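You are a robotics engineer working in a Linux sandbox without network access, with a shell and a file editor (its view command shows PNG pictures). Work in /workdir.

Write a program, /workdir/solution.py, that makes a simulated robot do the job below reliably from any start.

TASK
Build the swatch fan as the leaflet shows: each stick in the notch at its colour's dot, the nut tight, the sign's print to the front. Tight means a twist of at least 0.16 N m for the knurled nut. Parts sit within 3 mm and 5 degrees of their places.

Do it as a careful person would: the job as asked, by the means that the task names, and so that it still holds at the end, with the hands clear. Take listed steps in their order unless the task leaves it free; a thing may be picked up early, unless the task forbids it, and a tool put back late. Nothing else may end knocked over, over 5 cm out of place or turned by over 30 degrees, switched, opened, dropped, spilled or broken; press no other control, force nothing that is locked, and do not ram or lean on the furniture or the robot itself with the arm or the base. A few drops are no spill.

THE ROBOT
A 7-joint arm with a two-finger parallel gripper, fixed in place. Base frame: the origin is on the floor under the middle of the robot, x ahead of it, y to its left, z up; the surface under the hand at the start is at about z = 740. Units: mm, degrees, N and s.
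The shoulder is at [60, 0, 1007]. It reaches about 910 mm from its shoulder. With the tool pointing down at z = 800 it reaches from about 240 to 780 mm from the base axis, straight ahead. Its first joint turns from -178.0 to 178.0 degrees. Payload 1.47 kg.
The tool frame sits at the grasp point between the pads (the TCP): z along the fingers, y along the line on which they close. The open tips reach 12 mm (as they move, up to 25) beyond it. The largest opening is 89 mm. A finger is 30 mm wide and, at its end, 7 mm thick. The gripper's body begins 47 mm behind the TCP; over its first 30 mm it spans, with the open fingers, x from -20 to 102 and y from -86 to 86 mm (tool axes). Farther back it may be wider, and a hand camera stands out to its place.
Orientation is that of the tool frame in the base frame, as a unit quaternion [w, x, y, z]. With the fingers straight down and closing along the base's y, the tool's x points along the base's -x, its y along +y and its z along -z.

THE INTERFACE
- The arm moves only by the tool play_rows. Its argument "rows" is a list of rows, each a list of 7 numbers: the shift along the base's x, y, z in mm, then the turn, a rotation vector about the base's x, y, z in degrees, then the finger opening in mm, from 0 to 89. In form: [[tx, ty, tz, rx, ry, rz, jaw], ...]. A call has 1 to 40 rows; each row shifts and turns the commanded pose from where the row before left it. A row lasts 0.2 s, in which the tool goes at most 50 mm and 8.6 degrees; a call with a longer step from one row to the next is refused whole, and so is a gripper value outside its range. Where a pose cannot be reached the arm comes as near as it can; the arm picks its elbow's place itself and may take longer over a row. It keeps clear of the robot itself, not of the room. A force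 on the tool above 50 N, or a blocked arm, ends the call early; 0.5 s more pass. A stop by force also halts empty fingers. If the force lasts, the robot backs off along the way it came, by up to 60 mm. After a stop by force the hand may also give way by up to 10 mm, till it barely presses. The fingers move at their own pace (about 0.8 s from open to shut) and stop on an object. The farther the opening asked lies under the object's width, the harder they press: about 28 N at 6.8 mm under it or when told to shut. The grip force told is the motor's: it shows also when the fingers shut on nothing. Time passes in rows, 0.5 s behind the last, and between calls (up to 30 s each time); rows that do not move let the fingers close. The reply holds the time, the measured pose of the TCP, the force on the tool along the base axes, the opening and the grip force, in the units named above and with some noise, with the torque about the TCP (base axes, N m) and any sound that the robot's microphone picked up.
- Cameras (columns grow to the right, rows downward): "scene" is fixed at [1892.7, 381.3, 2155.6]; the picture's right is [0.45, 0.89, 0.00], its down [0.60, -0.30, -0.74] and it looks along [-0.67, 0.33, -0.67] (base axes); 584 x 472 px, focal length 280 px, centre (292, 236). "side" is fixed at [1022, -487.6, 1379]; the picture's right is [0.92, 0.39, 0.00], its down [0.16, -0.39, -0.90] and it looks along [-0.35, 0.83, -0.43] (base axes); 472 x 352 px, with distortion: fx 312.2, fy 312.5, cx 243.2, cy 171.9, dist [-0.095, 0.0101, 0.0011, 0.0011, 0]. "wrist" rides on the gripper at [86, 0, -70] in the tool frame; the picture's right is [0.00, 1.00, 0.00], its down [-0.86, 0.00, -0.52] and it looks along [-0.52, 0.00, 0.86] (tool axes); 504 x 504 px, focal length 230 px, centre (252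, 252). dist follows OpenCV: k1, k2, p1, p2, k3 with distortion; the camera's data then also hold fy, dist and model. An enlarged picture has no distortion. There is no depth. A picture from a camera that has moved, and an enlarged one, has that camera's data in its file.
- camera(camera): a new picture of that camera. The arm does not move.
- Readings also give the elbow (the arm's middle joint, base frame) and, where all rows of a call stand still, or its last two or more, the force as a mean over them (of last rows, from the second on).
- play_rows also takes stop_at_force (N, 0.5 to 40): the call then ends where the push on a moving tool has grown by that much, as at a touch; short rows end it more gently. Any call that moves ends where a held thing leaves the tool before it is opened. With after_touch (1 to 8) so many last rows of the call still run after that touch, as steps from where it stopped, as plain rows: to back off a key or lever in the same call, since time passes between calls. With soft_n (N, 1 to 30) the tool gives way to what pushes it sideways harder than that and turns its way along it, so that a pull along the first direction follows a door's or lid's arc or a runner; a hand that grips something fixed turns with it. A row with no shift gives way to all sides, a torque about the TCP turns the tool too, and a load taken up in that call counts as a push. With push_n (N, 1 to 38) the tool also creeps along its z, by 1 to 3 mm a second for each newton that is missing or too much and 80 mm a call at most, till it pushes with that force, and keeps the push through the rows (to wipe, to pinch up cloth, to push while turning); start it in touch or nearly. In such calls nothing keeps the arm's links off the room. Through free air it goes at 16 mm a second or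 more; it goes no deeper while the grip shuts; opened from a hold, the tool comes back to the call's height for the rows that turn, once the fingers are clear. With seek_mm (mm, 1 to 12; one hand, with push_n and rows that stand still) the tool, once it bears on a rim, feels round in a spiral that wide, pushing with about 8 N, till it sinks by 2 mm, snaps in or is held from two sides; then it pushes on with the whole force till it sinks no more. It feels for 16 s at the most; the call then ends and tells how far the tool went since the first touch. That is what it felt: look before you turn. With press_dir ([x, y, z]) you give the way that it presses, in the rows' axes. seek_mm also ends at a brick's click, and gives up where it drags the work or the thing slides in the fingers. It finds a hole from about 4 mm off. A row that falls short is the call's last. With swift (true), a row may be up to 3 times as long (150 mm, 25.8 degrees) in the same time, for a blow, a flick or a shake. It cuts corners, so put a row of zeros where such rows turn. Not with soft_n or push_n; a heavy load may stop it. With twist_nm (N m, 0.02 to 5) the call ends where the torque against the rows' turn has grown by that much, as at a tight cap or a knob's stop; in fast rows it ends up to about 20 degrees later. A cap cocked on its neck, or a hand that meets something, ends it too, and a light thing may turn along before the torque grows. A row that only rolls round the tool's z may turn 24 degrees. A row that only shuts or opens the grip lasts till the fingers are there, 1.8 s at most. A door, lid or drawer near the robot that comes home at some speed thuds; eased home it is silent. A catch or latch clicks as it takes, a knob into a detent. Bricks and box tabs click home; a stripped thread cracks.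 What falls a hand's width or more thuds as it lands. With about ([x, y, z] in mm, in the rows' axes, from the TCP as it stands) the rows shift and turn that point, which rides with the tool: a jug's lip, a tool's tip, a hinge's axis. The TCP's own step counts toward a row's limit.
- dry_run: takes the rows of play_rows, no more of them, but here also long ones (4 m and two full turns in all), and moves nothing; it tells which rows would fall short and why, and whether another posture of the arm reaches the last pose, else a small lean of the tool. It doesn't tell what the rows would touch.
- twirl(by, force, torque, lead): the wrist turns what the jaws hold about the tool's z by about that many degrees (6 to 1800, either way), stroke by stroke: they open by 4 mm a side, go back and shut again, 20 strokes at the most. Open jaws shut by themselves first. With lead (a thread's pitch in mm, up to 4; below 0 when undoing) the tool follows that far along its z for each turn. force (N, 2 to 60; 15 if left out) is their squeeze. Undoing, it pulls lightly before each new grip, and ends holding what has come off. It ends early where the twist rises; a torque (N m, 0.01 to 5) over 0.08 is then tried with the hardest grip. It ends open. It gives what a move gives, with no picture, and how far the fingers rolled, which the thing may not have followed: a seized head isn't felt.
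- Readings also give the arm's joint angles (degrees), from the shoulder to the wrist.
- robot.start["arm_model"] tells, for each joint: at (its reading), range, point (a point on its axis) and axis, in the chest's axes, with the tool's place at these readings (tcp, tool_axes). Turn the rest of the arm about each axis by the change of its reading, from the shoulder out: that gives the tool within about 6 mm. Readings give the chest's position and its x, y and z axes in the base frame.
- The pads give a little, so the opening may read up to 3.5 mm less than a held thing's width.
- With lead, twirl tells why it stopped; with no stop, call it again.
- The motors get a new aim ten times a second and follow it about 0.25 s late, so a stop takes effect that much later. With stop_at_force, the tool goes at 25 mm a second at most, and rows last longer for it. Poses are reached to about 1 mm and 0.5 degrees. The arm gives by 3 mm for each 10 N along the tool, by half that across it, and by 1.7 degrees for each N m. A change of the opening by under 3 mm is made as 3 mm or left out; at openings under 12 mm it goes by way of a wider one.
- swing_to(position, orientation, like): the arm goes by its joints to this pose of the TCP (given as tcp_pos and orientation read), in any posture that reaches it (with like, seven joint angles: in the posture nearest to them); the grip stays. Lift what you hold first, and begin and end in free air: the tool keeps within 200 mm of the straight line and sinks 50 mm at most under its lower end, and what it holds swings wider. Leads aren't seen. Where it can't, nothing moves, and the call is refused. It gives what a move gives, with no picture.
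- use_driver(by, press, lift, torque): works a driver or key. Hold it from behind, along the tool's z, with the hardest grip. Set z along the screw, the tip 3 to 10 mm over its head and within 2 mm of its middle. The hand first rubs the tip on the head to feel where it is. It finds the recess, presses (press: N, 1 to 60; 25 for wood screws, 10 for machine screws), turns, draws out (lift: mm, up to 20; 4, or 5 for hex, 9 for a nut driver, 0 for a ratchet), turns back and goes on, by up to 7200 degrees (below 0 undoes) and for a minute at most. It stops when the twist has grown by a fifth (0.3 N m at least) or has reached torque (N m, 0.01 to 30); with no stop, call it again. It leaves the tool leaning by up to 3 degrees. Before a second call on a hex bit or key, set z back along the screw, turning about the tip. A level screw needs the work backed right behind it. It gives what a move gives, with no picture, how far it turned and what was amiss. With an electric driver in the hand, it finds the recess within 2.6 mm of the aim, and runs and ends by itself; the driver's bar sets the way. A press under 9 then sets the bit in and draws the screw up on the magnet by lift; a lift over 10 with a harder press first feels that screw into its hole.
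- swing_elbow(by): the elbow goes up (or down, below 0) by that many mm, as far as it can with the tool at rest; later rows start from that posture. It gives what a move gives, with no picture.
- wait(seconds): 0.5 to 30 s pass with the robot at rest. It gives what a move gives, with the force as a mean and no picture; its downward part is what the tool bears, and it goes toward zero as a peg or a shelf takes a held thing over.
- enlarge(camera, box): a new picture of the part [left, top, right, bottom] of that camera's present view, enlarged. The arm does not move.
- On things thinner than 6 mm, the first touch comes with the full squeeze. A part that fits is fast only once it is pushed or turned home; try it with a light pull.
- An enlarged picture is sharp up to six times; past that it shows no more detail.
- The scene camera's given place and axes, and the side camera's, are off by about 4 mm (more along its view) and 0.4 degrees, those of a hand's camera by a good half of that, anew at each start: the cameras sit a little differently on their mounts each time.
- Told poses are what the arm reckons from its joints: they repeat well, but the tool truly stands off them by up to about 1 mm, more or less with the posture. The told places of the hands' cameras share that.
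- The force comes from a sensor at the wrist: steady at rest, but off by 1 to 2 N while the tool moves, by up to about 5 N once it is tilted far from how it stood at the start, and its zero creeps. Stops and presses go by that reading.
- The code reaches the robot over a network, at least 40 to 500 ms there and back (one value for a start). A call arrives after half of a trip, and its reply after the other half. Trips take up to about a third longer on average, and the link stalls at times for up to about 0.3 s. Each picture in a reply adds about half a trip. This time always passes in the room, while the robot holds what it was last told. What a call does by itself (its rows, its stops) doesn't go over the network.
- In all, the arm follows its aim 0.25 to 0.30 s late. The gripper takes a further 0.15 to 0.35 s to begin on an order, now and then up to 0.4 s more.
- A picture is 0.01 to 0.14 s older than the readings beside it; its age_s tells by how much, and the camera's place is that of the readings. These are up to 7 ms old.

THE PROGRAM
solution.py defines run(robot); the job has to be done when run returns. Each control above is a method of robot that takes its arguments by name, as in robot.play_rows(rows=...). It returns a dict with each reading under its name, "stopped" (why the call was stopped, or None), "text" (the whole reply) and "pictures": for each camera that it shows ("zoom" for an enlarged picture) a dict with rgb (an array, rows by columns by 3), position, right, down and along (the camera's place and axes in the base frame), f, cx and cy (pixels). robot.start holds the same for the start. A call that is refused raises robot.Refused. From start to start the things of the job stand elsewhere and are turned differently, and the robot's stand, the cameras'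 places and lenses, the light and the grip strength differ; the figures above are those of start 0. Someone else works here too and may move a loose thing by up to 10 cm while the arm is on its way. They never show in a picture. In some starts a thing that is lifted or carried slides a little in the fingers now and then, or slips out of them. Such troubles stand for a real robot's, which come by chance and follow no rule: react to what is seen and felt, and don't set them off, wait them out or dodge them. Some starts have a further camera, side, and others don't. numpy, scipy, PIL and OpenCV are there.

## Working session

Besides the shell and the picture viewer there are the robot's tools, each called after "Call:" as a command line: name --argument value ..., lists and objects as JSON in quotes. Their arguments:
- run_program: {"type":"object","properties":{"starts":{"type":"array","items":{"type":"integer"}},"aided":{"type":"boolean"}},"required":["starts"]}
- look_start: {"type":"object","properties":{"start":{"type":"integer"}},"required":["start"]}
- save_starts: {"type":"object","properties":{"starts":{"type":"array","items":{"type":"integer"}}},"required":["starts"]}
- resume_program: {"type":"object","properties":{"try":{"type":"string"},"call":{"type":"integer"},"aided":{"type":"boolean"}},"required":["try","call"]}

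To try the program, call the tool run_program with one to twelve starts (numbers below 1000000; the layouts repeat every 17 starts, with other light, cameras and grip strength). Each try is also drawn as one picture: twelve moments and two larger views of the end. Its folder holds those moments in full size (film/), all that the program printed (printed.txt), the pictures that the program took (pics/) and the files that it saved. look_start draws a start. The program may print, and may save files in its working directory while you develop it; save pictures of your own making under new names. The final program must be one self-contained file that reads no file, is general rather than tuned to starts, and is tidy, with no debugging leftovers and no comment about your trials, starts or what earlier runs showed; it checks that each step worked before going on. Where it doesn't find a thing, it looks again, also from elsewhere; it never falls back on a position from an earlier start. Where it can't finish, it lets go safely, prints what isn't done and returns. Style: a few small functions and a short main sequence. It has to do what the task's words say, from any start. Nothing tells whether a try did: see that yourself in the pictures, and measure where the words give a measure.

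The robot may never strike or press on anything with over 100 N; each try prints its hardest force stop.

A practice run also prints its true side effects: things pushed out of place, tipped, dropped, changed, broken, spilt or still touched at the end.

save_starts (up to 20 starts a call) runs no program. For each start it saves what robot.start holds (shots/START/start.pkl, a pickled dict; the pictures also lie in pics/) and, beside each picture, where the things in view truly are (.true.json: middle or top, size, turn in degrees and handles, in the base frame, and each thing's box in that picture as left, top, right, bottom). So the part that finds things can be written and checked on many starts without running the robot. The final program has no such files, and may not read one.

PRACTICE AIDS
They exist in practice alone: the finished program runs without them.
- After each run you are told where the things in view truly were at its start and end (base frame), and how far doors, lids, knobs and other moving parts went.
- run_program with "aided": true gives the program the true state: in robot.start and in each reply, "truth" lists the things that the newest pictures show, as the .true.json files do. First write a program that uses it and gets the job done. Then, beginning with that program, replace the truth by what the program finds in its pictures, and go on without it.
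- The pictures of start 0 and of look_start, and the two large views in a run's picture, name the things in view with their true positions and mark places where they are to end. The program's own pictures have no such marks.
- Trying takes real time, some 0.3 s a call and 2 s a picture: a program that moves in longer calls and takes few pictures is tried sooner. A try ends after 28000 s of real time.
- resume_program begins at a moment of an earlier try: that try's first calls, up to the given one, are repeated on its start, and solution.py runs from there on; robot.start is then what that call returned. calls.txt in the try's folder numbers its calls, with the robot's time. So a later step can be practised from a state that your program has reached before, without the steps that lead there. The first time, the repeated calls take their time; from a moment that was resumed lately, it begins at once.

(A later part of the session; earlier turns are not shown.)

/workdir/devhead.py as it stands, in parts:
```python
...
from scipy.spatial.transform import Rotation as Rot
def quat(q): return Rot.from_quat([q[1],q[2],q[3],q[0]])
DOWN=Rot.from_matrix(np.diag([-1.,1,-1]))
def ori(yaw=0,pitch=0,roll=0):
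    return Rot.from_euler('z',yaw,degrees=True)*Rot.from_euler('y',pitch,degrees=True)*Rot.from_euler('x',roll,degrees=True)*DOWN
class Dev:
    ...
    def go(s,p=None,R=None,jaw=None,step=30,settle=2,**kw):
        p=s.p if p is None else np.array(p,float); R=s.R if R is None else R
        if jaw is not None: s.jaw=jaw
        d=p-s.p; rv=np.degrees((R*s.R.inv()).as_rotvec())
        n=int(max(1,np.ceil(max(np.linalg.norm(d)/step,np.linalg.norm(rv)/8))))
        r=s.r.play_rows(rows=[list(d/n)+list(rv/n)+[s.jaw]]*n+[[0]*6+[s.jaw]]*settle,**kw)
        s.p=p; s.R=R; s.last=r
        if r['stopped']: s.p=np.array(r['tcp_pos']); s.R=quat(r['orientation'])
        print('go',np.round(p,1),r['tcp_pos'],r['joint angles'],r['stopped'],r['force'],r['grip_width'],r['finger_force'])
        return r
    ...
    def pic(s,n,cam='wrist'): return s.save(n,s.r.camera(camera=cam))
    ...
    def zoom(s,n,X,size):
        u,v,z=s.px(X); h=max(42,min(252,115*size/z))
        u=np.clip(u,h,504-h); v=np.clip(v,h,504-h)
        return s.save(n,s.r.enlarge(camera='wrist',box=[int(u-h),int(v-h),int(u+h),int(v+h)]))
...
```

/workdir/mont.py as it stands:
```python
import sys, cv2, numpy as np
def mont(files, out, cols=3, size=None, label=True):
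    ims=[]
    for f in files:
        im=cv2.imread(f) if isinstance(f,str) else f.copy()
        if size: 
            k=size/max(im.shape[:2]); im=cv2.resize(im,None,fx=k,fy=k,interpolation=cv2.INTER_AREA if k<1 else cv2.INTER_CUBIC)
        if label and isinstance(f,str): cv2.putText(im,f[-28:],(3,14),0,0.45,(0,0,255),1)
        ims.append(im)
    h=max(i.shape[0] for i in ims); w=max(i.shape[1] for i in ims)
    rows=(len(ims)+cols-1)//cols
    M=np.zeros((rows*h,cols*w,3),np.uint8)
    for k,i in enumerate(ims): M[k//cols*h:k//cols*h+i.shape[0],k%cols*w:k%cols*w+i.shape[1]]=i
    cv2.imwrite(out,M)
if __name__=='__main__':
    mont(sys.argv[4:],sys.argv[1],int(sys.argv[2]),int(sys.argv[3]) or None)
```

View /workdir/v/a.png

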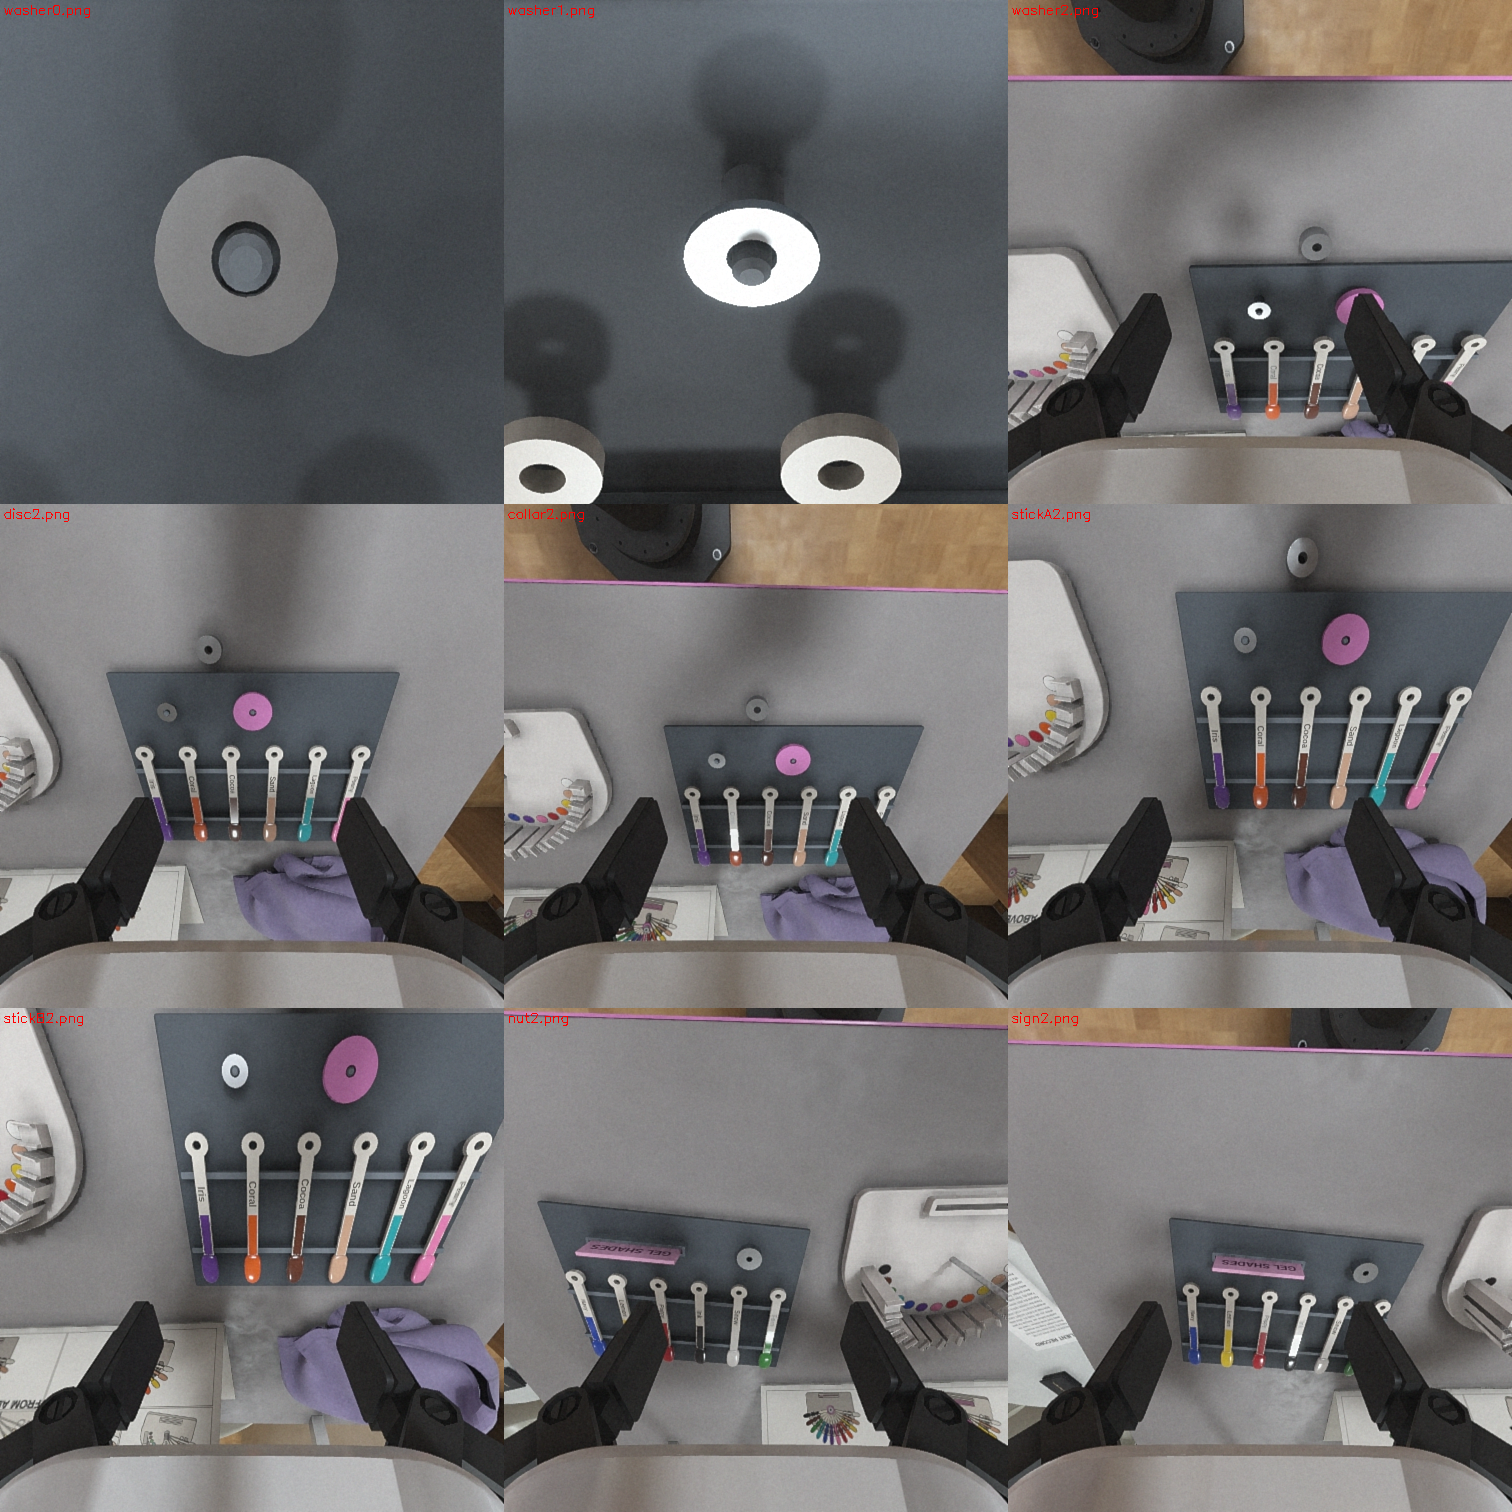

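```bash
cd /workdir && cat >> devhead.py <<'E'
from scipy.optimize import least_squares
class Kin:
    def __init__(s,start):
        m=start['arm_model']; s.at=np.array(m['at']); s.rng=np.array(m['range'])
        C=np.array(start['chest axes']).T; c=np.array(start['chest position'])
        s.pt=np.array(m['point'])@C.T+c; s.ax=np.array(m['axis'])@C.T; s.ax/=np.linalg.norm(s.ax,axis=1)[:,None]
        s.tcp=C@m['tcp']+c; s.R=Rot.from_matrix(C@np.array(m['tool_axes']).T).as_matrix()
    def fk(s,q):
        Rs=Rot.from_rotvec(s.ax*np.radians(q-s.at)[:,None]).as_matrix()
        p,R=s.tcp,s.R
        for i in range(6,-1,-1):
            p=Rs[i]@(p-s.pt[i])+s.pt[i]; R=Rs[i]@R
        return p,R
    def ik(s,p,R,seed,margin=12):
        R=R.as_matrix(); seed=np.array(seed,float)
        def f(q):
            a,B=s.fk(q)
            return np.r_[a-p,np.degrees(Rot.from_matrix(B@R.T).as_rotvec())*4,0.003*(q-seed)*[0,0,1,0,1,0,0]]
        r=least_squares(f,np.clip(seed,s.rng[:,0]+margin+1,s.rng[:,1]-margin-1),bounds=(s.rng[:,0]+margin,s.rng[:,1]-margin))
        return r.x,np.linalg.norm(r.fun[:6])
    def best(s,p,R):
        az=np.degrees(np.arctan2(p[1],p[0]-60)); out=[]
        for j7 in (-150,0,150):
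            q,e=s.ik(p,R,[az,20,0,70,0,50,j7]); out.append((e*10+abs(q[2])+abs(q[4]),e,q))
        return min(out,key=lambda x:x[0])[1:]
def swing(d,K,p,R):
    e,q=K.best(np.array(p,float),R); x,y,z,w=R.as_quat()
    try: r=d.r.swing_to(position=[float(v) for v in p],orientation=[w,x,y,z],like=[float(v) for v in q])
    except d.r.Refused as ex: print('refused',ex); return
    d.p=np.array(p,float); d.R=R; d.last=r
    print('swing',np.round(p,1),round(e,2),np.round(q,1),'->',r['time'],r['tcp_pos'],r['joint angles'],r['stopped'],np.round(K.fk(np.array(r['joint angles']))[0],1))
    return r
E
cat devhead.py > solution.py; cat >> solution.py <<'E'
def run(robot):
    d=Dev(robot); K=Kin(robot.start)
    r=swing(d,K,[400,0,1000],ori(180)); print(r['text'])
    d.go([450,200,900]); d.go([450,-200,900]); d.go([400,0,1000])
    swing(d,K,[450,200,950],ori(90)); d.go([450,200,850]); d.go([450,200,950])
    swing(d,K,[450,100,950],ori(12)); d.go([450,100,880]); d.go([450,100,950])
    swing(d,K,[450,100,950],ori(16)); d.go([450,100,880]); d.go([450,100,950])
    swing(d,K,[340,150,900],ori(150))
    for jaw in (0,6,10,14,18,22,26,36,50,70,89):
        d.go([340,150,775],jaw=jaw,settle=6)
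        r=d.go([340,150,745],step=2,stop_at_force=2,settle=0)
        r=robot.wait(seconds=0.5); print('   jaw',jaw,r['grip_width'],r['tcp_pos'],r['force'],'tip',r['tcp_pos'][2]-740)
        d.p=np.array(r['tcp_pos'])
    d.go([340,150,900],jaw=0); swing(d,K,[520,24,900],ori(0))
    for jaw in (0,10,18,36):
        d.go(jaw=jaw,settle=6); d.pic(f'f{jaw}'); d.zoom(f'fz{jaw}',[520,24,885],55)
    for k in range(6):
        r=d.go(d.p+[0.3,0,0],settle=3); print(r['orientation'])
    for k in range(6):
        r=d.go(d.p+[0,0.2,0],settle=3); print(r['orientation'])
    for k in range(6):
        r=d.go(d.p+[0,0,-2],settle=3); print(r['orientation'])
E
```

```text
(no output)
```

Call:
run_program --starts '[4]' --aided true

```text
start 4: the program ran to its end; ended at 164 s after 79 calls; force stops 0; side effects: none; picture: runs/005_start4/film.png
truly, at the start (base frame, mm): swatch fan stand middle [449.0, 24.0, 787.0], turned -87.0 degrees; spacer collar middle [351.0, 310.0, 746.0], turned 150.0 degrees; white swatch stick middle [544.0, -209.0, 760.0], turned -95.0 degrees; beige swatch stick middle [512.0, 373.0, 760.0], turned -89.0 degrees; yellow swatch stick middle [532.0, -343.0, 760.0], turned -95.0 degrees; orange swatch stick middle [514.0, 283.0, 760.0], turned -89.0 degrees; red swatch stick middle [536.0, -298.0, 760.0], turned -95.0 degrees; pink swatch stick middle [510.0, 463.0, 760.0], turned -89.0 degrees; purple swatch stick middle [514.0, 238.0, 760.0], turned -89.0 degrees; blue swatch stick middle [528.0, -388.0, 760.0], turned -95.0 degrees; teal swatch stick middle [511.0, 418.0, 760.0], turned -89.0 degrees; green swatch stick middle [548.0, -164.0, 760.0], turned -95.0 degrees; brown swatch stick middle [513.0, 328.0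, 760.0], turned -89.0 degrees; black swatch stick middle [540.0, -254.0, 760.0], turned -95.0 degrees; cover disc middle [403.0, 349.0, 759.0], turned -89.0 degrees; steel washer middle [404.0, 269.0, 761.0], turned -89.0 degrees
truly, at the end (base frame, mm): swatch fan stand middle [449.0, 24.0, 787.0], turned -87.0 degrees; spacer collar middle [351.0, 310.0, 746.0], turned 150.0 degrees; white swatch stick middle [544.0, -209.0, 760.0], turned -95.0 degrees; beige swatch stick middle [512.0, 373.0, 760.0], turned -89.0 degrees; yellow swatch stick middle [532.0, -343.0, 760.0], turned -95.0 degrees; orange swatch stick middle [514.0, 283.0, 760.0], turned -89.0 degrees; red swatch stick middle [536.0, -298.0, 760.0], turned -95.0 degrees; pink swatch stick middle [510.0, 463.0, 760.0], turned -89.0 degrees; purple swatch stick middle [514.0, 238.0, 760.0], turned -89.0 degrees; blue swatch stick middle [528.0, -388.0, 760.0], turned -95.0 degrees; teal swatch stick middle [511.0, 418.0, 760.0], turned -89.0 degrees; green swatch stick middle [548.0, -164.0, 760.0], turned -95.0 degrees; brown swatch stick middle [513.0, 328.0, 760.0], turned -89.0 degrees; black swatch stick middle [540.0, -254.0, 760.0], turned -95.0 degrees; cover disc middle [403.0, 349.0, 759.0], turned -89.0 degrees; shade sign middle [426.0, -306.0, 765.0], turned -95.0 degrees
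-163.4] None [-0.7, -0.1, 0.3] 36.0 0.0
[0.002, 0.001, 1.0, -0.001]
go [520.9  24.  900. ] [521.0, 23.6, 900.3] [-73.8, 14.8, 79.9, 124.7, -18.2, 53.9, -163.3] None [-0.5, -0.6, 0.0] 36.0 0.0
[0.002, 0.001, 1.0, -0.001]
go [521.2  24.  900. ] [521.0, 23.6, 900.3] [-73.8, 14.8, 79.9, 124.7, -18.2, 53.8, -163.3] None [-0.5, -0.5, 0.2] 36.0 0.1
[0.002, 0.001, 1.0, -0.001]
go [521.5  24.  900. ] [521.0, 23.6, 900.3] [-73.8, 14.8, 79.9, 124.7, -18.2, 53.9, -163.3] None [-0.5, -0.9, 0.2] 36.0 0.1
[0.002, 0.001, 1.0, -0.001]
go [521.8  24.  900. ] [521.5, 24.0, 900.0] [-73.4, 14.9, 79.5, 124.5, -18.4, 53.9, -163.2] None [-0.6, -0.3, 0.5] 36.0 0.0
[0.002, 0.001, 1.0, -0.001]
go [521.8  24.2 900. ] [521.5, 24.0, 900.0] [-73.4, 14.9, 79.5, 124.5, -18.4, 53.9, -163.2] None [-0.5, -0.5, 0.3] 36.0 0.0
[0.002, 0.001, 1.0, -0.001]
go [521.8  24.4 900. ] [521.5, 24.0, 900.0] [-73.4, 14.9, 79.5, 124.5, -18.4, 53.9, -163.2] None [-0.3, -0.5, 0.4] 36.0 0.0
[0.002, 0.001, 1.0, -0.001]
go [521.8  24.6 900. ] [521.5, 24.0, 900.0] [-73.4, 14.9, 79.5, 124.5, -18.4, 53.9, -163.2] None [-0.4, -0.3, 0.2] 36.0 0.2
[0.002, 0.001, 1.0, -0.001]
go [521.8  24.8 900. ] [522.0, 24.9, 899.9] [-73.0, 15.1, 79.3, 124.4, -18.5, 54.0, -163.0] None [-0.8, -0.4, 0.2] 36.0 0.0
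[0.002, 0.001, 1.0, -0.001]
go [521.8  25.  900. ] [522.0, 24.9, 899.9] [-73.0, 15.1, 79.3, 124.4, -18.5, 54.0, -163.0] None [-0.5, -0.3, 0.3] 36.0 0.0
[0.002, 0.001, 1.0, -0.001]
go [521.8  25.2 900. ] [522.0, 24.9, 899.9] [-73.0, 15.1, 79.3, 124.4, -18.5, 54.0, -163.0] None [-0.6, -0.5, 0.1] 36.0 0.1
[0.002, 0.001, 1.0, -0.001]
go [521.8  25.2 898. ] [522.1, 24.7, 897.9] [-72.6, 15.3, 78.8, 124.5, -18.8, 53.7, -162.7] None [-0.4, -0.1, -0.3] 36.0 0.1
[0.002, 0.001, 1.0, -0.001]
go [521.8  25.2 896. ] [522.3, 24.7, 895.8] [-72.1, 15.5, 78.3, 124.7, -19.2, 53.5, -162.5] None [-0.4, -0.6, 0.2] 36.0 0.0
[0.002, 0.001, 1.0, -0.001]
go [521.8  25.2 894. ] [522.1, 25.1, 894.0] [-71.7, 15.8, 77.9, 124.8, -19.5, 53.2, -162.3] None [-0.2, -0.3, 0.4] 36.0 0.0
[0.002, 0.001, 1.0, -0.001]
go [521.8  25.2 892. ] [522.1, 24.9, 891.9] [-71.2, 16.0, 77.4, 124.9, -19.8, 53.0, -162.1] None [-0.5, -0.1, 0.6] 36.0 0.0
[0.002, 0.001, 1.0, -0.001]
go [521.8  25.2 890. ] [521.9, 24.7, 890.2] [-70.8, 16.3, 77.0, 125.0, -20.2, 52.7, -161.8] None [-0.4, 0.0, 0.4] 36.0 0.0
[0.002, 0.001, 1.0, -0.001]
go [521.8  25.2 888. ] [522.2, 24.7, 888.0] [-70.4, 16.5, 76.5, 125.2, -20.5, 52.5, -161.6] None [-0.9, -0.1, 0.2] 36.0 0.1
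[0.002, 0.001, 1.0, -0.001]
```

```bash
cd /workdir/runs/005_start4; cat printed.txt; python3 ../../mont.py ../../v/a.png 4 0 f0.png f10.png f18.png f36.png fz0.png fz10.png fz18.png fz36.png
```

```text
swing [ 400    0 1000] 0.0 [ -0.  -26.6  -0.  136.8   0.   69.8  -0. ] -> 3.9 [399.8, 0.1, 1000.4] [0.1, -26.7, 0.0, 136.9, -0.1, 69.7, 0.0] None [4.e+02 3.e-01 1.e+03]
time: 3.9
tcp_pos: [399.8, 0.1, 1000.4]
orientation: [0.001, 1.0, 0.001, 0.001]
force: [-0.6, 0.3, 0.5]
torque: [-0.04, -0.09, 0.0]
grip_width: 88.7
finger_force: 0.1
joint angles: [0.1, -26.7, 0.0, 136.9, -0.1, 69.7, 0.0]
elbow: [-25.0, 0.1, 1291.9]
chest position: [0.1, -0.0, 1006.8]
chest axes: [[1.0, 0.0, 0.0], [0.0, 1.0, 0.0], [0.0, 0.0, 1.0]]
go [450. 200. 900.] [449.5, 200.1, 899.7] [9.7, -1.2, 17.5, 130.0, 0.4, 51.1, 26.9] None [-0.8, -0.4, 0.1] 88.7 0.0
go [ 450. -200.  900.] [449.6, -201.0, 900.0] [-13.8, -1.2, -13.5, 130.0, -0.4, 51.1, -27.0] None [-0.4, -0.2, 0.3] 88.7 0.2
go [ 400.    0. 1000.] [400.0, -0.5, 1000.5] [-3.4, -26.7, 2.9, 136.8, 1.3, 69.8, -1.3] None [-0.2, -0.8, 0.5] 88.7 0.1
swing [450 200 950] 0.0 [ 27.2  -4.8   0.  125.2  -0.   59.6 117.2] -> 17.1 [450.2, 200.3, 950.4] [25.6, -4.8, 1.5, 125.1, 0.2, 59.7, 117.1] None [450.4 200.1 950.6]
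go [450. 200. 850.] [449.6, 199.9, 849.8] [25.2, 4.0, 1.9, 133.2, 0.0, 42.8, 117.2] None [-0.2, -0.1, -0.1] 88.7 0.1
go [450. 200. 950.] [449.8, 199.5, 949.9] [24.8, -4.8, 2.2, 125.2, 0.3, 59.6, 116.9] None [-1.0, 0.1, 0.1] 88.7 0.1
swing [450 100 950] 0.0 [ -86.9   37.5  112.3  129.9  -36.7   70.7 -147.7] -> 27.7 [449.7, 99.8, 949.7] [-85.2, 40.2, 111.7, 129.7, -39.0, 72.4, -146.0] None [449.3  99.6 949.5]
go [450. 100. 880.] [449.6, 100.5, 880.1] [-80.4, 38.1, 100.6, 135.6, -43.8, 61.2, -144.2] None [-0.4, -0.2, 0.4] 88.7 0.1
go [450. 100. 950.] [450.0, 99.9, 949.8] [-84.9, 40.5, 111.6, 129.6, -39.3, 72.6, -145.8] None [-0.6, -0.4, 0.0] 88.7 0.1
swing [450 100 950] 0.0 [ -86.9   37.5  112.3  129.9  -36.7   70.7 -151.7] -> 32.8 [450.1, 99.7, 949.6] [-85.0, 40.3, 111.6, 129.6, -39.1, 72.5, -149.6] None [449.6  99.8 949.6]
go [450. 100. 880.] [449.9, 100.5, 880.0] [-80.3, 38.2, 100.6, 135.6, -43.9, 61.2, -147.9] None [-0.6, -0.2, 0.1] 88.7 0.1
go [450. 100. 950.] [449.9, 100.0, 950.0] [-84.8, 40.6, 111.6, 129.5, -39.3, 72.7, -149.4] None [-0.1, 0.1, 0.1] 88.7 0.1
swing [340 150 900] 0.0 [ 28.2 -25.2   0.  152.8  -0.   52.4  58.2] -> 41.9 [339.3, 150.0, 899.8] [28.7, -25.1, -0.5, 152.7, -0.2, 52.5, 58.3] None [339.9 150.1 900. ]
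go [340. 150. 775.] [340.3, 149.7, 775.0] [28.0, -4.2, 0.1, 160.2, 0.5, 23.8, 57.6] None [-0.8, 0.0, 0.3] 0.0 23.2
go [340. 150. 745.] [340.5, 150.1, 764.5] [27.9, -1.6, 0.2, 160.2, 0.6, 21.3, 57.5] stopped in row 7: the force on the tool changed by as much as was asked; the commanded pose now lies on the row's line, as far along as the tool got [-0.4, -0.6, 0.9] 0.0 23.0
   jaw 0 0.0 [340.5, 150.1, 764.5] [-0.6, -0.6, 0.5] tip 24.5
go [340. 150. 775.] [339.1, 149.7, 775.0] [27.9, -4.3, 0.3, 160.3, 0.5, 23.8, 57.6] None [-0.9, -0.2, 0.0] 5.9 0.1
go [340. 150. 745.] [339.7, 149.8, 765.0] [27.8, -1.9, 0.3, 160.3, 0.5, 21.5, 57.6] stopped in row 7: the force on the tool changed by as much as was asked; the commanded pose now lies on the row's line, as far along as the tool got [-0.3, 0.0, 0.3] 5.9 0.0
   jaw 6 5.9 [339.6, 149.8, 765.1] [-0.4, -0.1, -0.1] tip 25.100000000000023
go [340. 150. 775.] [339.2, 149.8, 774.9] [27.8, -4.2, 0.4, 160.3, 0.6, 23.8, 57.6] None [-0.7, 0.1, 0.2] 10.1 0.0
go [340. 150. 745.] [340.0, 150.1, 765.3] [27.7, -1.9, 0.5, 160.2, 0.5, 21.5, 57.6] stopped in row 7: the force on the tool changed by as much as was asked; the commanded pose now lies on the row's line, as far along as the tool got [-0.7, -0.2, 1.2] 10.1 0.0
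   jaw 10 10.1 [339.9, 150.0, 765.3] [-0.6, -0.1, 0.6] tip 25.299999999999955
go [340. 150. 775.] [340.0, 150.2, 774.5] [27.7, -4.1, 0.5, 160.2, 0.6, 23.7, 57.6] None [-0.5, 0.0, -0.1] 14.0 0.3
go [340. 150. 745.] [340.3, 150.3, 765.2] [27.6, -1.9, 0.6, 160.2, 0.5, 21.6, 57.6] stopped in row 7: the force on the tool changed by as much as was asked; the commanded pose now lies on the row's line, as far along as the tool got [-0.5, -0.2, 0.9] 14.0 0.3
   jaw 14 14.0 [340.2, 150.2, 765.2] [-0.7, -0.4, 0.4] tip 25.200000000000045
go [340. 150. 775.] [340.1, 150.1, 775.2] [27.6, -4.2, 0.6, 160.2, 0.6, 23.9, 57.6] None [-0.4, -0.8, -0.1] 18.0 0.2
go [340. 150. 745.] [340.2, 149.8, 765.5] [27.5, -2.0, 0.7, 160.3, 0.5, 21.6, 57.6] stopped in row 7: the force on the tool changed by as much as was asked; the commanded pose now lies on the row's line, as far along as the tool got [-0.8, -0.1, 0.7] 18.0 0.1
   jaw 18 18.0 [340.1, 149.8, 765.5] [-0.4, -0.1, 0.5] tip 25.5
go [340. 150. 775.] [339.7, 149.7, 774.8] [27.4, -4.1, 0.7, 160.2, 0.6, 23.8, 57.5] None [-0.2, -0.3, -0.6] 22.0 0.0
go [340. 150. 745.] [340.1, 150.2, 765.5] [27.4, -1.9, 0.8, 160.2, 0.6, 21.6, 57.6] stopped in row 7: the force on the tool changed by as much as was asked; the commanded pose now lies on the row's line, as far along as the tool got [-0.4, -0.3, 0.3] 22.0 0.1
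   jaw 22 22.0 [340.1, 150.2, 765.7] [-0.3, -0.2, 0.2] tip 25.700000000000045
go [340. 150. 775.] [339.8, 150.2, 774.6] [27.4, -4.1, 0.8, 160.2, 0.6, 23.7, 57.6] None [-0.2, -0.5, 0.0] 25.9 0.0
go [340. 150. 745.] [339.7, 149.5, 765.0] [27.3, -2.0, 0.9, 160.3, 0.5, 21.5, 57.6] stopped in row 7: the force on the tool changed by as much as was asked; the commanded pose now lies on the row's line, as far along as the tool got [-0.2, -0.1, 0.9] 25.9 0.1
   jaw 26 25.9 [339.6, 149.5, 765.1] [-0.2, 0.0, 0.6] tip 25.100000000000023
go [340. 150. 775.] [340.0, 150.3, 775.4] [27.3, -4.2, 1.0, 160.2, 0.6, 24.0, 57.6] None [-0.8, -0.2, -0.2] 36.0 0.0
go [340. 150. 745.] [340.5, 150.8, 764.8] [27.2, -1.7, 1.0, 160.1, 0.6, 21.4, 57.7] stopped in row 7: the force on the tool changed by as much as was asked; the commanded pose now lies on the row's line, as far along as the tool got [-0.6, -0.3, 0.2] 36.0 0.1
   jaw 36 36.0 [340.5, 150.9, 764.9] [-0.5, -0.5, 0.1] tip 24.899999999999977
go [340. 150. 775.] [339.5, 149.3, 774.5] [27.1, -4.1, 1.0, 160.4, 0.7, 23.7, 57.5] None [-0.7, -0.3, -0.1] 50.0 0.0
go [340. 150. 745.] [340.1, 149.8, 763.1] [27.0, -1.4, 1.1, 160.3, 0.5, 21.0, 57.6] stopped in row 8: the force on the tool changed by as much as was asked; the commanded pose now lies on the row's line, as far along as the tool got [-0.1, 0.1, 0.7] 50.0 0.0
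   jaw 50 50.0 [339.9, 149.8, 763.1] [-0.4, 0.1, 0.8] tip 23.100000000000023
go [340. 150. 775.] [339.6, 149.8, 774.8] [27.0, -4.2, 1.2, 160.3, 0.6, 23.8, 57.6] None [-1.2, 0.1, 0.3] 70.0 0.1
go [340. 150. 745.] [339.8, 149.8, 759.0] [26.9, -0.4, 1.3, 160.3, 0.4, 20.1, 57.8] stopped in row 10: the force on the tool changed by as much as was asked; the commanded pose now lies on the row's line, as far along as the tool got [-0.6, -0.4, 0.8] 70.0 0.4
   jaw 70 70.0 [339.8, 149.8, 759.0] [-0.6, -0.6, 0.8] tip 19.0
go [340. 150. 775.] [339.4, 149.7, 774.7] [26.9, -4.2, 1.4, 160.2, 0.6, 23.9, 57.6] None [-0.6, -0.6, 0.4] 88.7 0.1
go [340. 150. 745.] [339.8, 150.2, 752.3] [26.7, 1.1, 1.5, 160.2, 0.2, 18.6, 57.9] stopped in row 13: the force on the tool changed by as much as was asked; the commanded pose now lies on the row's line, as far along as the tool got [-0.4, 0.1, 0.7] 88.7 0.1
   jaw 89 88.7 [339.7, 150.2, 752.3] [-0.5, -0.1, 1.1] tip 12.299999999999955
go [340. 150. 900.] [339.8, 149.7, 900.1] [26.1, -25.2, 2.0, 152.8, 1.0, 52.4, 57.3] None [-0.4, -0.2, 0.0] 0.0 22.7
swing [520  24 900] 0.0 [ -74.1   15.3   80.3  124.6  -18.7   54.3 -163. ] -> 117.8 [520.2, 24.3, 900.1] [-74.3, 14.6, 80.3, 124.8, -18.0, 53.8, -163.4] None [520.3  23.7 900.4]
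go [520.  24. 900.] [520.1, 24.3, 900.0] [-74.2, 14.6, 80.3, 124.9, -18.0, 53.8, -163.4] None [-0.7, -0.2, 0.5] 0.0 22.8
go [520.  24. 900.] [520.1, 24.3, 900.0] [-74.2, 14.6, 80.3, 124.9, -18.0, 53.8, -163.4] None [-0.7, -0.2, 0.5] 10.1 0.2
go [520.  24. 900.] [520.1, 24.3, 900.0] [-74.2, 14.6, 80.3, 124.9, -18.0, 53.8, -163.4] None [-0.7, -0.1, 0.7] 18.0 0.0
go [520.  24. 900.] [520.1, 24.3, 900.0] [-74.2, 14.6, 80.3, 124.9, -18.0, 53.8, -163.4] None [-0.9, -0.3, 0.6] 36.0 0.0
go [520.3  24.  900. ] [520.1, 24.3, 900.0] [-74.2, 14.6, 80.3, 124.9, -18.0, 53.8, -163.4] None [-0.7, -0.3, 0.3] 36.0 0.1
[0.002, 0.001, 1.0, -0.001]
go [520.6  24.  900. ] [520.1, 24.3, 900.0] [-74.2, 14.6, 80.3, 124.9, -18.0, 53.8, -163.4] None [-0.7, -0.1, 0.3] 36.0 0.0
[0.002, 0.001, 1.0, -0.001]
go [520.9  24.  900. ] [521.0, 23.6, 900.3] [-73.8, 14.8, 79.9, 124.7, -18.2, 53.9, -163.3] None [-0.5, -0.6, 0.0] 36.0 0.0
[0.002, 0.001, 1.0, -0.001]
go [521.2  24.  900. ] [521.0, 23.6, 900.3] [-73.8, 14.8, 79.9, 124.7, -18.2, 53.8, -163.3] None [-0.5, -0.5, 0.2] 36.0 0.1
[0.002, 0.001, 1.0, -0.001]
go [521.5  24.  900. ] [521.0, 23.6, 900.3] [-73.8, 14.8, 79.9, 124.7, -18.2, 53.9, -163.3] None [-0.5, -0.9, 0.2] 36.0 0.1
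[0.002, 0.001, 1.0, -0.001]
go [521.8  24.  900. ] [521.5, 24.0, 900.0] [-73.4, 14.9, 79.5, 124.5, -18.4, 53.9, -163.2] None [-0.6, -0.3, 0.5] 36.0 0.0
[0.002, 0.001, 1.0, -0.001]
go [521.8  24.2 900. ] [521.5, 24.0, 900.0] [-73.4, 14.9, 79.5, 124.5, -18.4, 53.9, -163.2] None [-0.5, -0.5, 0.3] 36.0 0.0
[0.002, 0.001, 1.0, -0.001]
go [521.8  24.4 900. ] [521.5, 24.0, 900.0] [-73.4, 14.9, 79.5, 124.5, -18.4, 53.9, -163.2] None [-0.3, -0.5, 0.4] 36.0 0.0
[0.002, 0.001, 1.0, -0.001]
go [521.8  24.6 900. ] [521.5, 24.0, 900.0] [-73.4, 14.9, 79.5, 124.5, -18.4, 53.9, -163.2] None [-0.4, -0.3, 0.2] 36.0 0.2
[0.002, 0.001, 1.0, -0.001]
go [521.8  24.8 900. ] [522.0, 24.9, 899.9] [-73.0, 15.1, 79.3, 124.4, -18.5, 54.0, -163.0] None [-0.8, -0.4, 0.2] 36.0 0.0
[0.002, 0.001, 1.0, -0.001]
go [521.8  25.  900. ] [522.0, 24.9, 899.9] [-73.0, 15.1, 79.3, 124.4, -18.5, 54.0, -163.0] None [-0.5, -0.3, 0.3] 36.0 0.0
[0.002, 0.001, 1.0, -0.001]
go [521.8  25.2 900. ] [522.0, 24.9, 899.9] [-73.0, 15.1, 79.3, 124.4, -18.5, 54.0, -163.0] None [-0.6, -0.5, 0.1] 36.0 0.1
[0.002, 0.001, 1.0, -0.001]
go [521.8  25.2 898. ] [522.1, 24.7, 897.9] [-72.6, 15.3, 78.8, 124.5, -18.8, 53.7, -162.7] None [-0.4, -0.1, -0.3] 36.0 0.1
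[0.002, 0.001, 1.0, -0.001]
go [521.8  25.2 896. ] [522.3, 24.7, 895.8] [-72.1, 15.5, 78.3, 124.7, -19.2, 53.5, -162.5] None [-0.4, -0.6, 0.2] 36.0 0.0
[0.002, 0.001, 1.0, -0.001]
go [521.8  25.2 894. ] [522.1, 25.1, 894.0] [-71.7, 15.8, 77.9, 124.8, -19.5, 53.2, -162.3] None [-0.2, -0.3, 0.4] 36.0 0.0
[0.002, 0.001, 1.0, -0.001]
go [521.8  25.2 892. ] [522.1, 24.9, 891.9] [-71.2, 16.0, 77.4, 124.9, -19.8, 53.0, -162.1] None [-0.5, -0.1, 0.6] 36.0 0.0
[0.002, 0.001, 1.0, -0.001]
go [521.8  25.2 890. ] [521.9, 24.7, 890.2] [-70.8, 16.3, 77.0, 125.0, -20.2, 52.7, -161.8] None [-0.4, 0.0, 0.4] 36.0 0.0
[0.002, 0.001, 1.0, -0.001]
go [521.8  25.2 888. ] [522.2, 24.7, 888.0] [-70.4, 16.5, 76.5, 125.2, -20.5, 52.5, -161.6] None [-0.9, -0.1, 0.2] 36.0 0.1
[0.002, 0.001, 1.0, -0.001]
```

View /workdir/v/a.png

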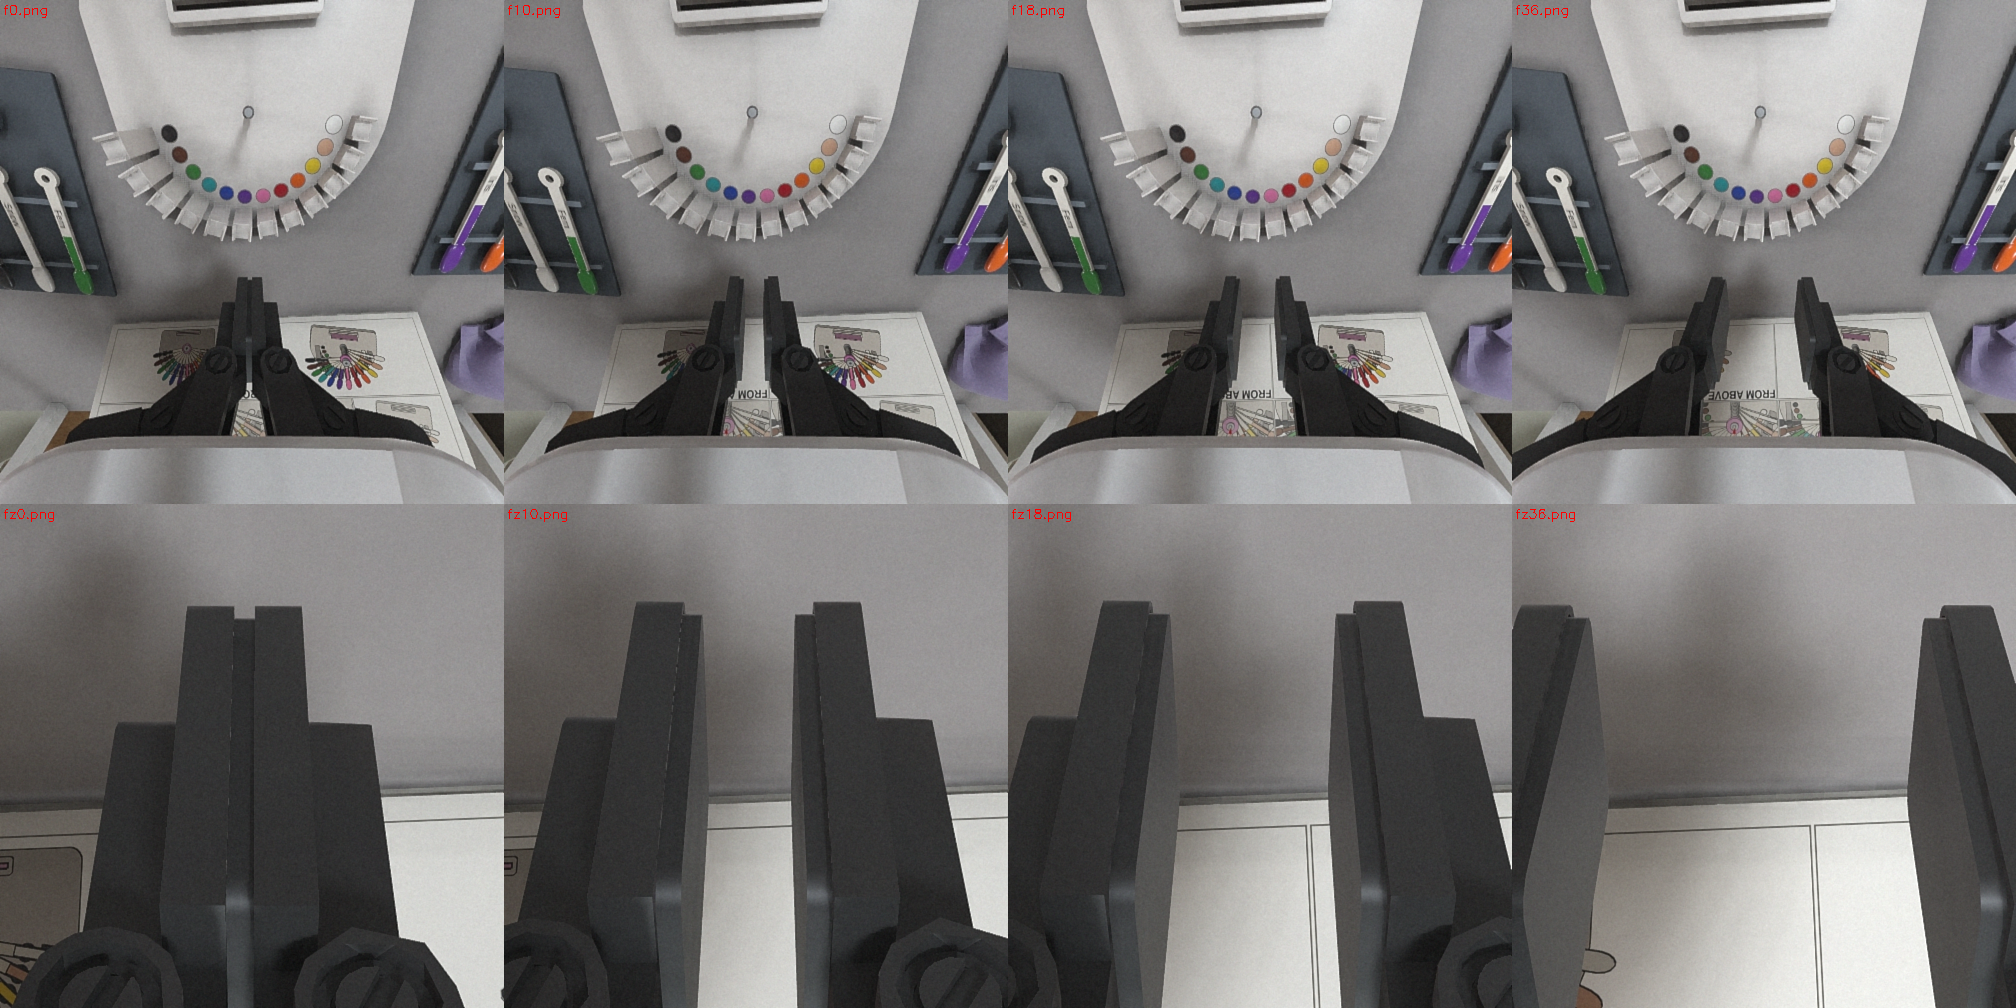

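```bash
cd /workdir && python3 - <<'E'
s=open('devhead.py').read()
s=s.replace("def quat(q)","LOG=open('log.txt','w')\ndef log(*a): print(*a,file=LOG,flush=True)\ndef quat(q)").replace("print('go'","log('go'").replace("print('swing'","log('swing'")
open('devhead.py','w').write(s)
E
cat devhead.py > solution.py; cat >> solution.py <<'E'
def run(robot):
    d=Dev(robot); K=Kin(robot.start)
    swing(d,K,[450,24,930],ori(180))
    for y in (180,240,300,340,120,60,20):
        swing(d,K,[450,24,930],ori(y)); d.go(); d.pic(f'c{y}'); d.zoom(f'cz{y}',[470,24,752],200); d.zoom(f'cp{y}',[441,24,834],40)
    swing(d,K,[450,24,930],ori(180))
    def views(n,X,sz,dist=110):
        X=np.array(X,float)
        for k,(yaw,down) in enumerate([(180,-31),(180,10),(90,10),(270,10)]):
            d.go([d.p[0],d.p[1],900])
            R=ori(yaw); a=np.radians(31.2+down)
            p=X-R.apply(np.array([86,0,-70])+dist/np.cos(a)*np.array([-np.sin(a),0,np.cos(a)]))
            d.go([p[0],p[1],900],R); d.go(p); d.zoom(f'{n}{k}',X,sz)
    views('slot',[392,21,758],120,165)
    views('notch',[530,29,790],70,140)
    views('washer',[404,269,761],40,125)
    views('disc',[403,349,759],55,125)
    views('collar',[351,310,748],45,135)
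    views('stickA',[465,283,760],60,125)
    views('stickB',[514,283,760],170,125)
    views('stickC',[560,283,760],70,125)
    views('nut',[441,-186,755],50,130)
    views('sign',[426,-306,765],120,140)
E
```

```text
(no output)
```

Call:
run_program --starts '[4]' --aided true

```text
start 4: the program ran to its end; ended at 372 s after 197 calls; force stops 0; side effects: none; picture: runs/006_start4/film.png
truly, at the start (base frame, mm): swatch fan stand middle [449.0, 24.0, 787.0], turned -87.0 degrees; spacer collar middle [351.0, 310.0, 746.0], turned 150.0 degrees; white swatch stick middle [544.0, -209.0, 760.0], turned -95.0 degrees; beige swatch stick middle [512.0, 373.0, 760.0], turned -89.0 degrees; yellow swatch stick middle [532.0, -343.0, 760.0], turned -95.0 degrees; orange swatch stick middle [514.0, 283.0, 760.0], turned -89.0 degrees; red swatch stick middle [536.0, -298.0, 760.0], turned -95.0 degrees; pink swatch stick middle [510.0, 463.0, 760.0], turned -89.0 degrees; purple swatch stick middle [514.0, 238.0, 760.0], turned -89.0 degrees; blue swatch stick middle [528.0, -388.0, 760.0], turned -95.0 degrees; teal swatch stick middle [511.0, 418.0, 760.0], turned -89.0 degrees; green swatch stick middle [548.0, -164.0, 760.0], turned -95.0 degrees; brown swatch stick middle [513.0, 328.0, 760.0], turned -89.0 degrees; black swatch stick middle [540.0, -254.0, 760.0], turned -95.0 degrees; cover disc middle [403.0, 349.0, 759.0], turned -89.0 degrees; steel washer middle [404.0, 269.0, 761.0], turned -89.0 degrees
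truly, at the end (base frame, mm): swatch fan stand middle [449.0, 24.0, 787.0], turned -87.0 degrees; spacer collar middle [351.0, 310.0, 746.0], turned 150.0 degrees; white swatch stick middle [544.0, -209.0, 760.0], turned -95.0 degrees; beige swatch stick middle [512.0, 373.0, 760.0], turned -89.0 degrees; yellow swatch stick middle [532.0, -343.0, 760.0], turned -95.0 degrees; orange swatch stick middle [514.0, 283.0, 760.0], turned -89.0 degrees; red swatch stick middle [536.0, -298.0, 760.0], turned -95.0 degrees; pink swatch stick middle [510.0, 463.0, 760.0], turned -89.0 degrees; purple swatch stick middle [514.0, 238.0, 760.0], turned -89.0 degrees; blue swatch stick middle [528.0, -388.0, 760.0], turned -95.0 degrees; teal swatch stick middle [511.0, 418.0, 760.0], turned -89.0 degrees; green swatch stick middle [548.0, -164.0, 760.0], turned -95.0 degrees; brown swatch stick middle [513.0, 328.0, 760.0], turned -89.0 degrees; black swatch stick middle [540.0, -254.0, 760.0], turned -95.0 degrees; cover disc middle [403.0, 349.0, 759.0], turned -89.0 degrees; shade sign middle [426.0, -306.0, 765.0], turned -95.0 degrees
```

```bash
cd /workdir/runs/006_start4; grep -v None log.txt; python3 ../../mont.py ../../v/a.png 4 0 slot?.png notch?.png sign?.png;  python3 ../../mont.py ../../v/b.png 4 400 disc?.png collar?.png nut?.png stickA?.png stickC?.png
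```

```text
(no output)
```

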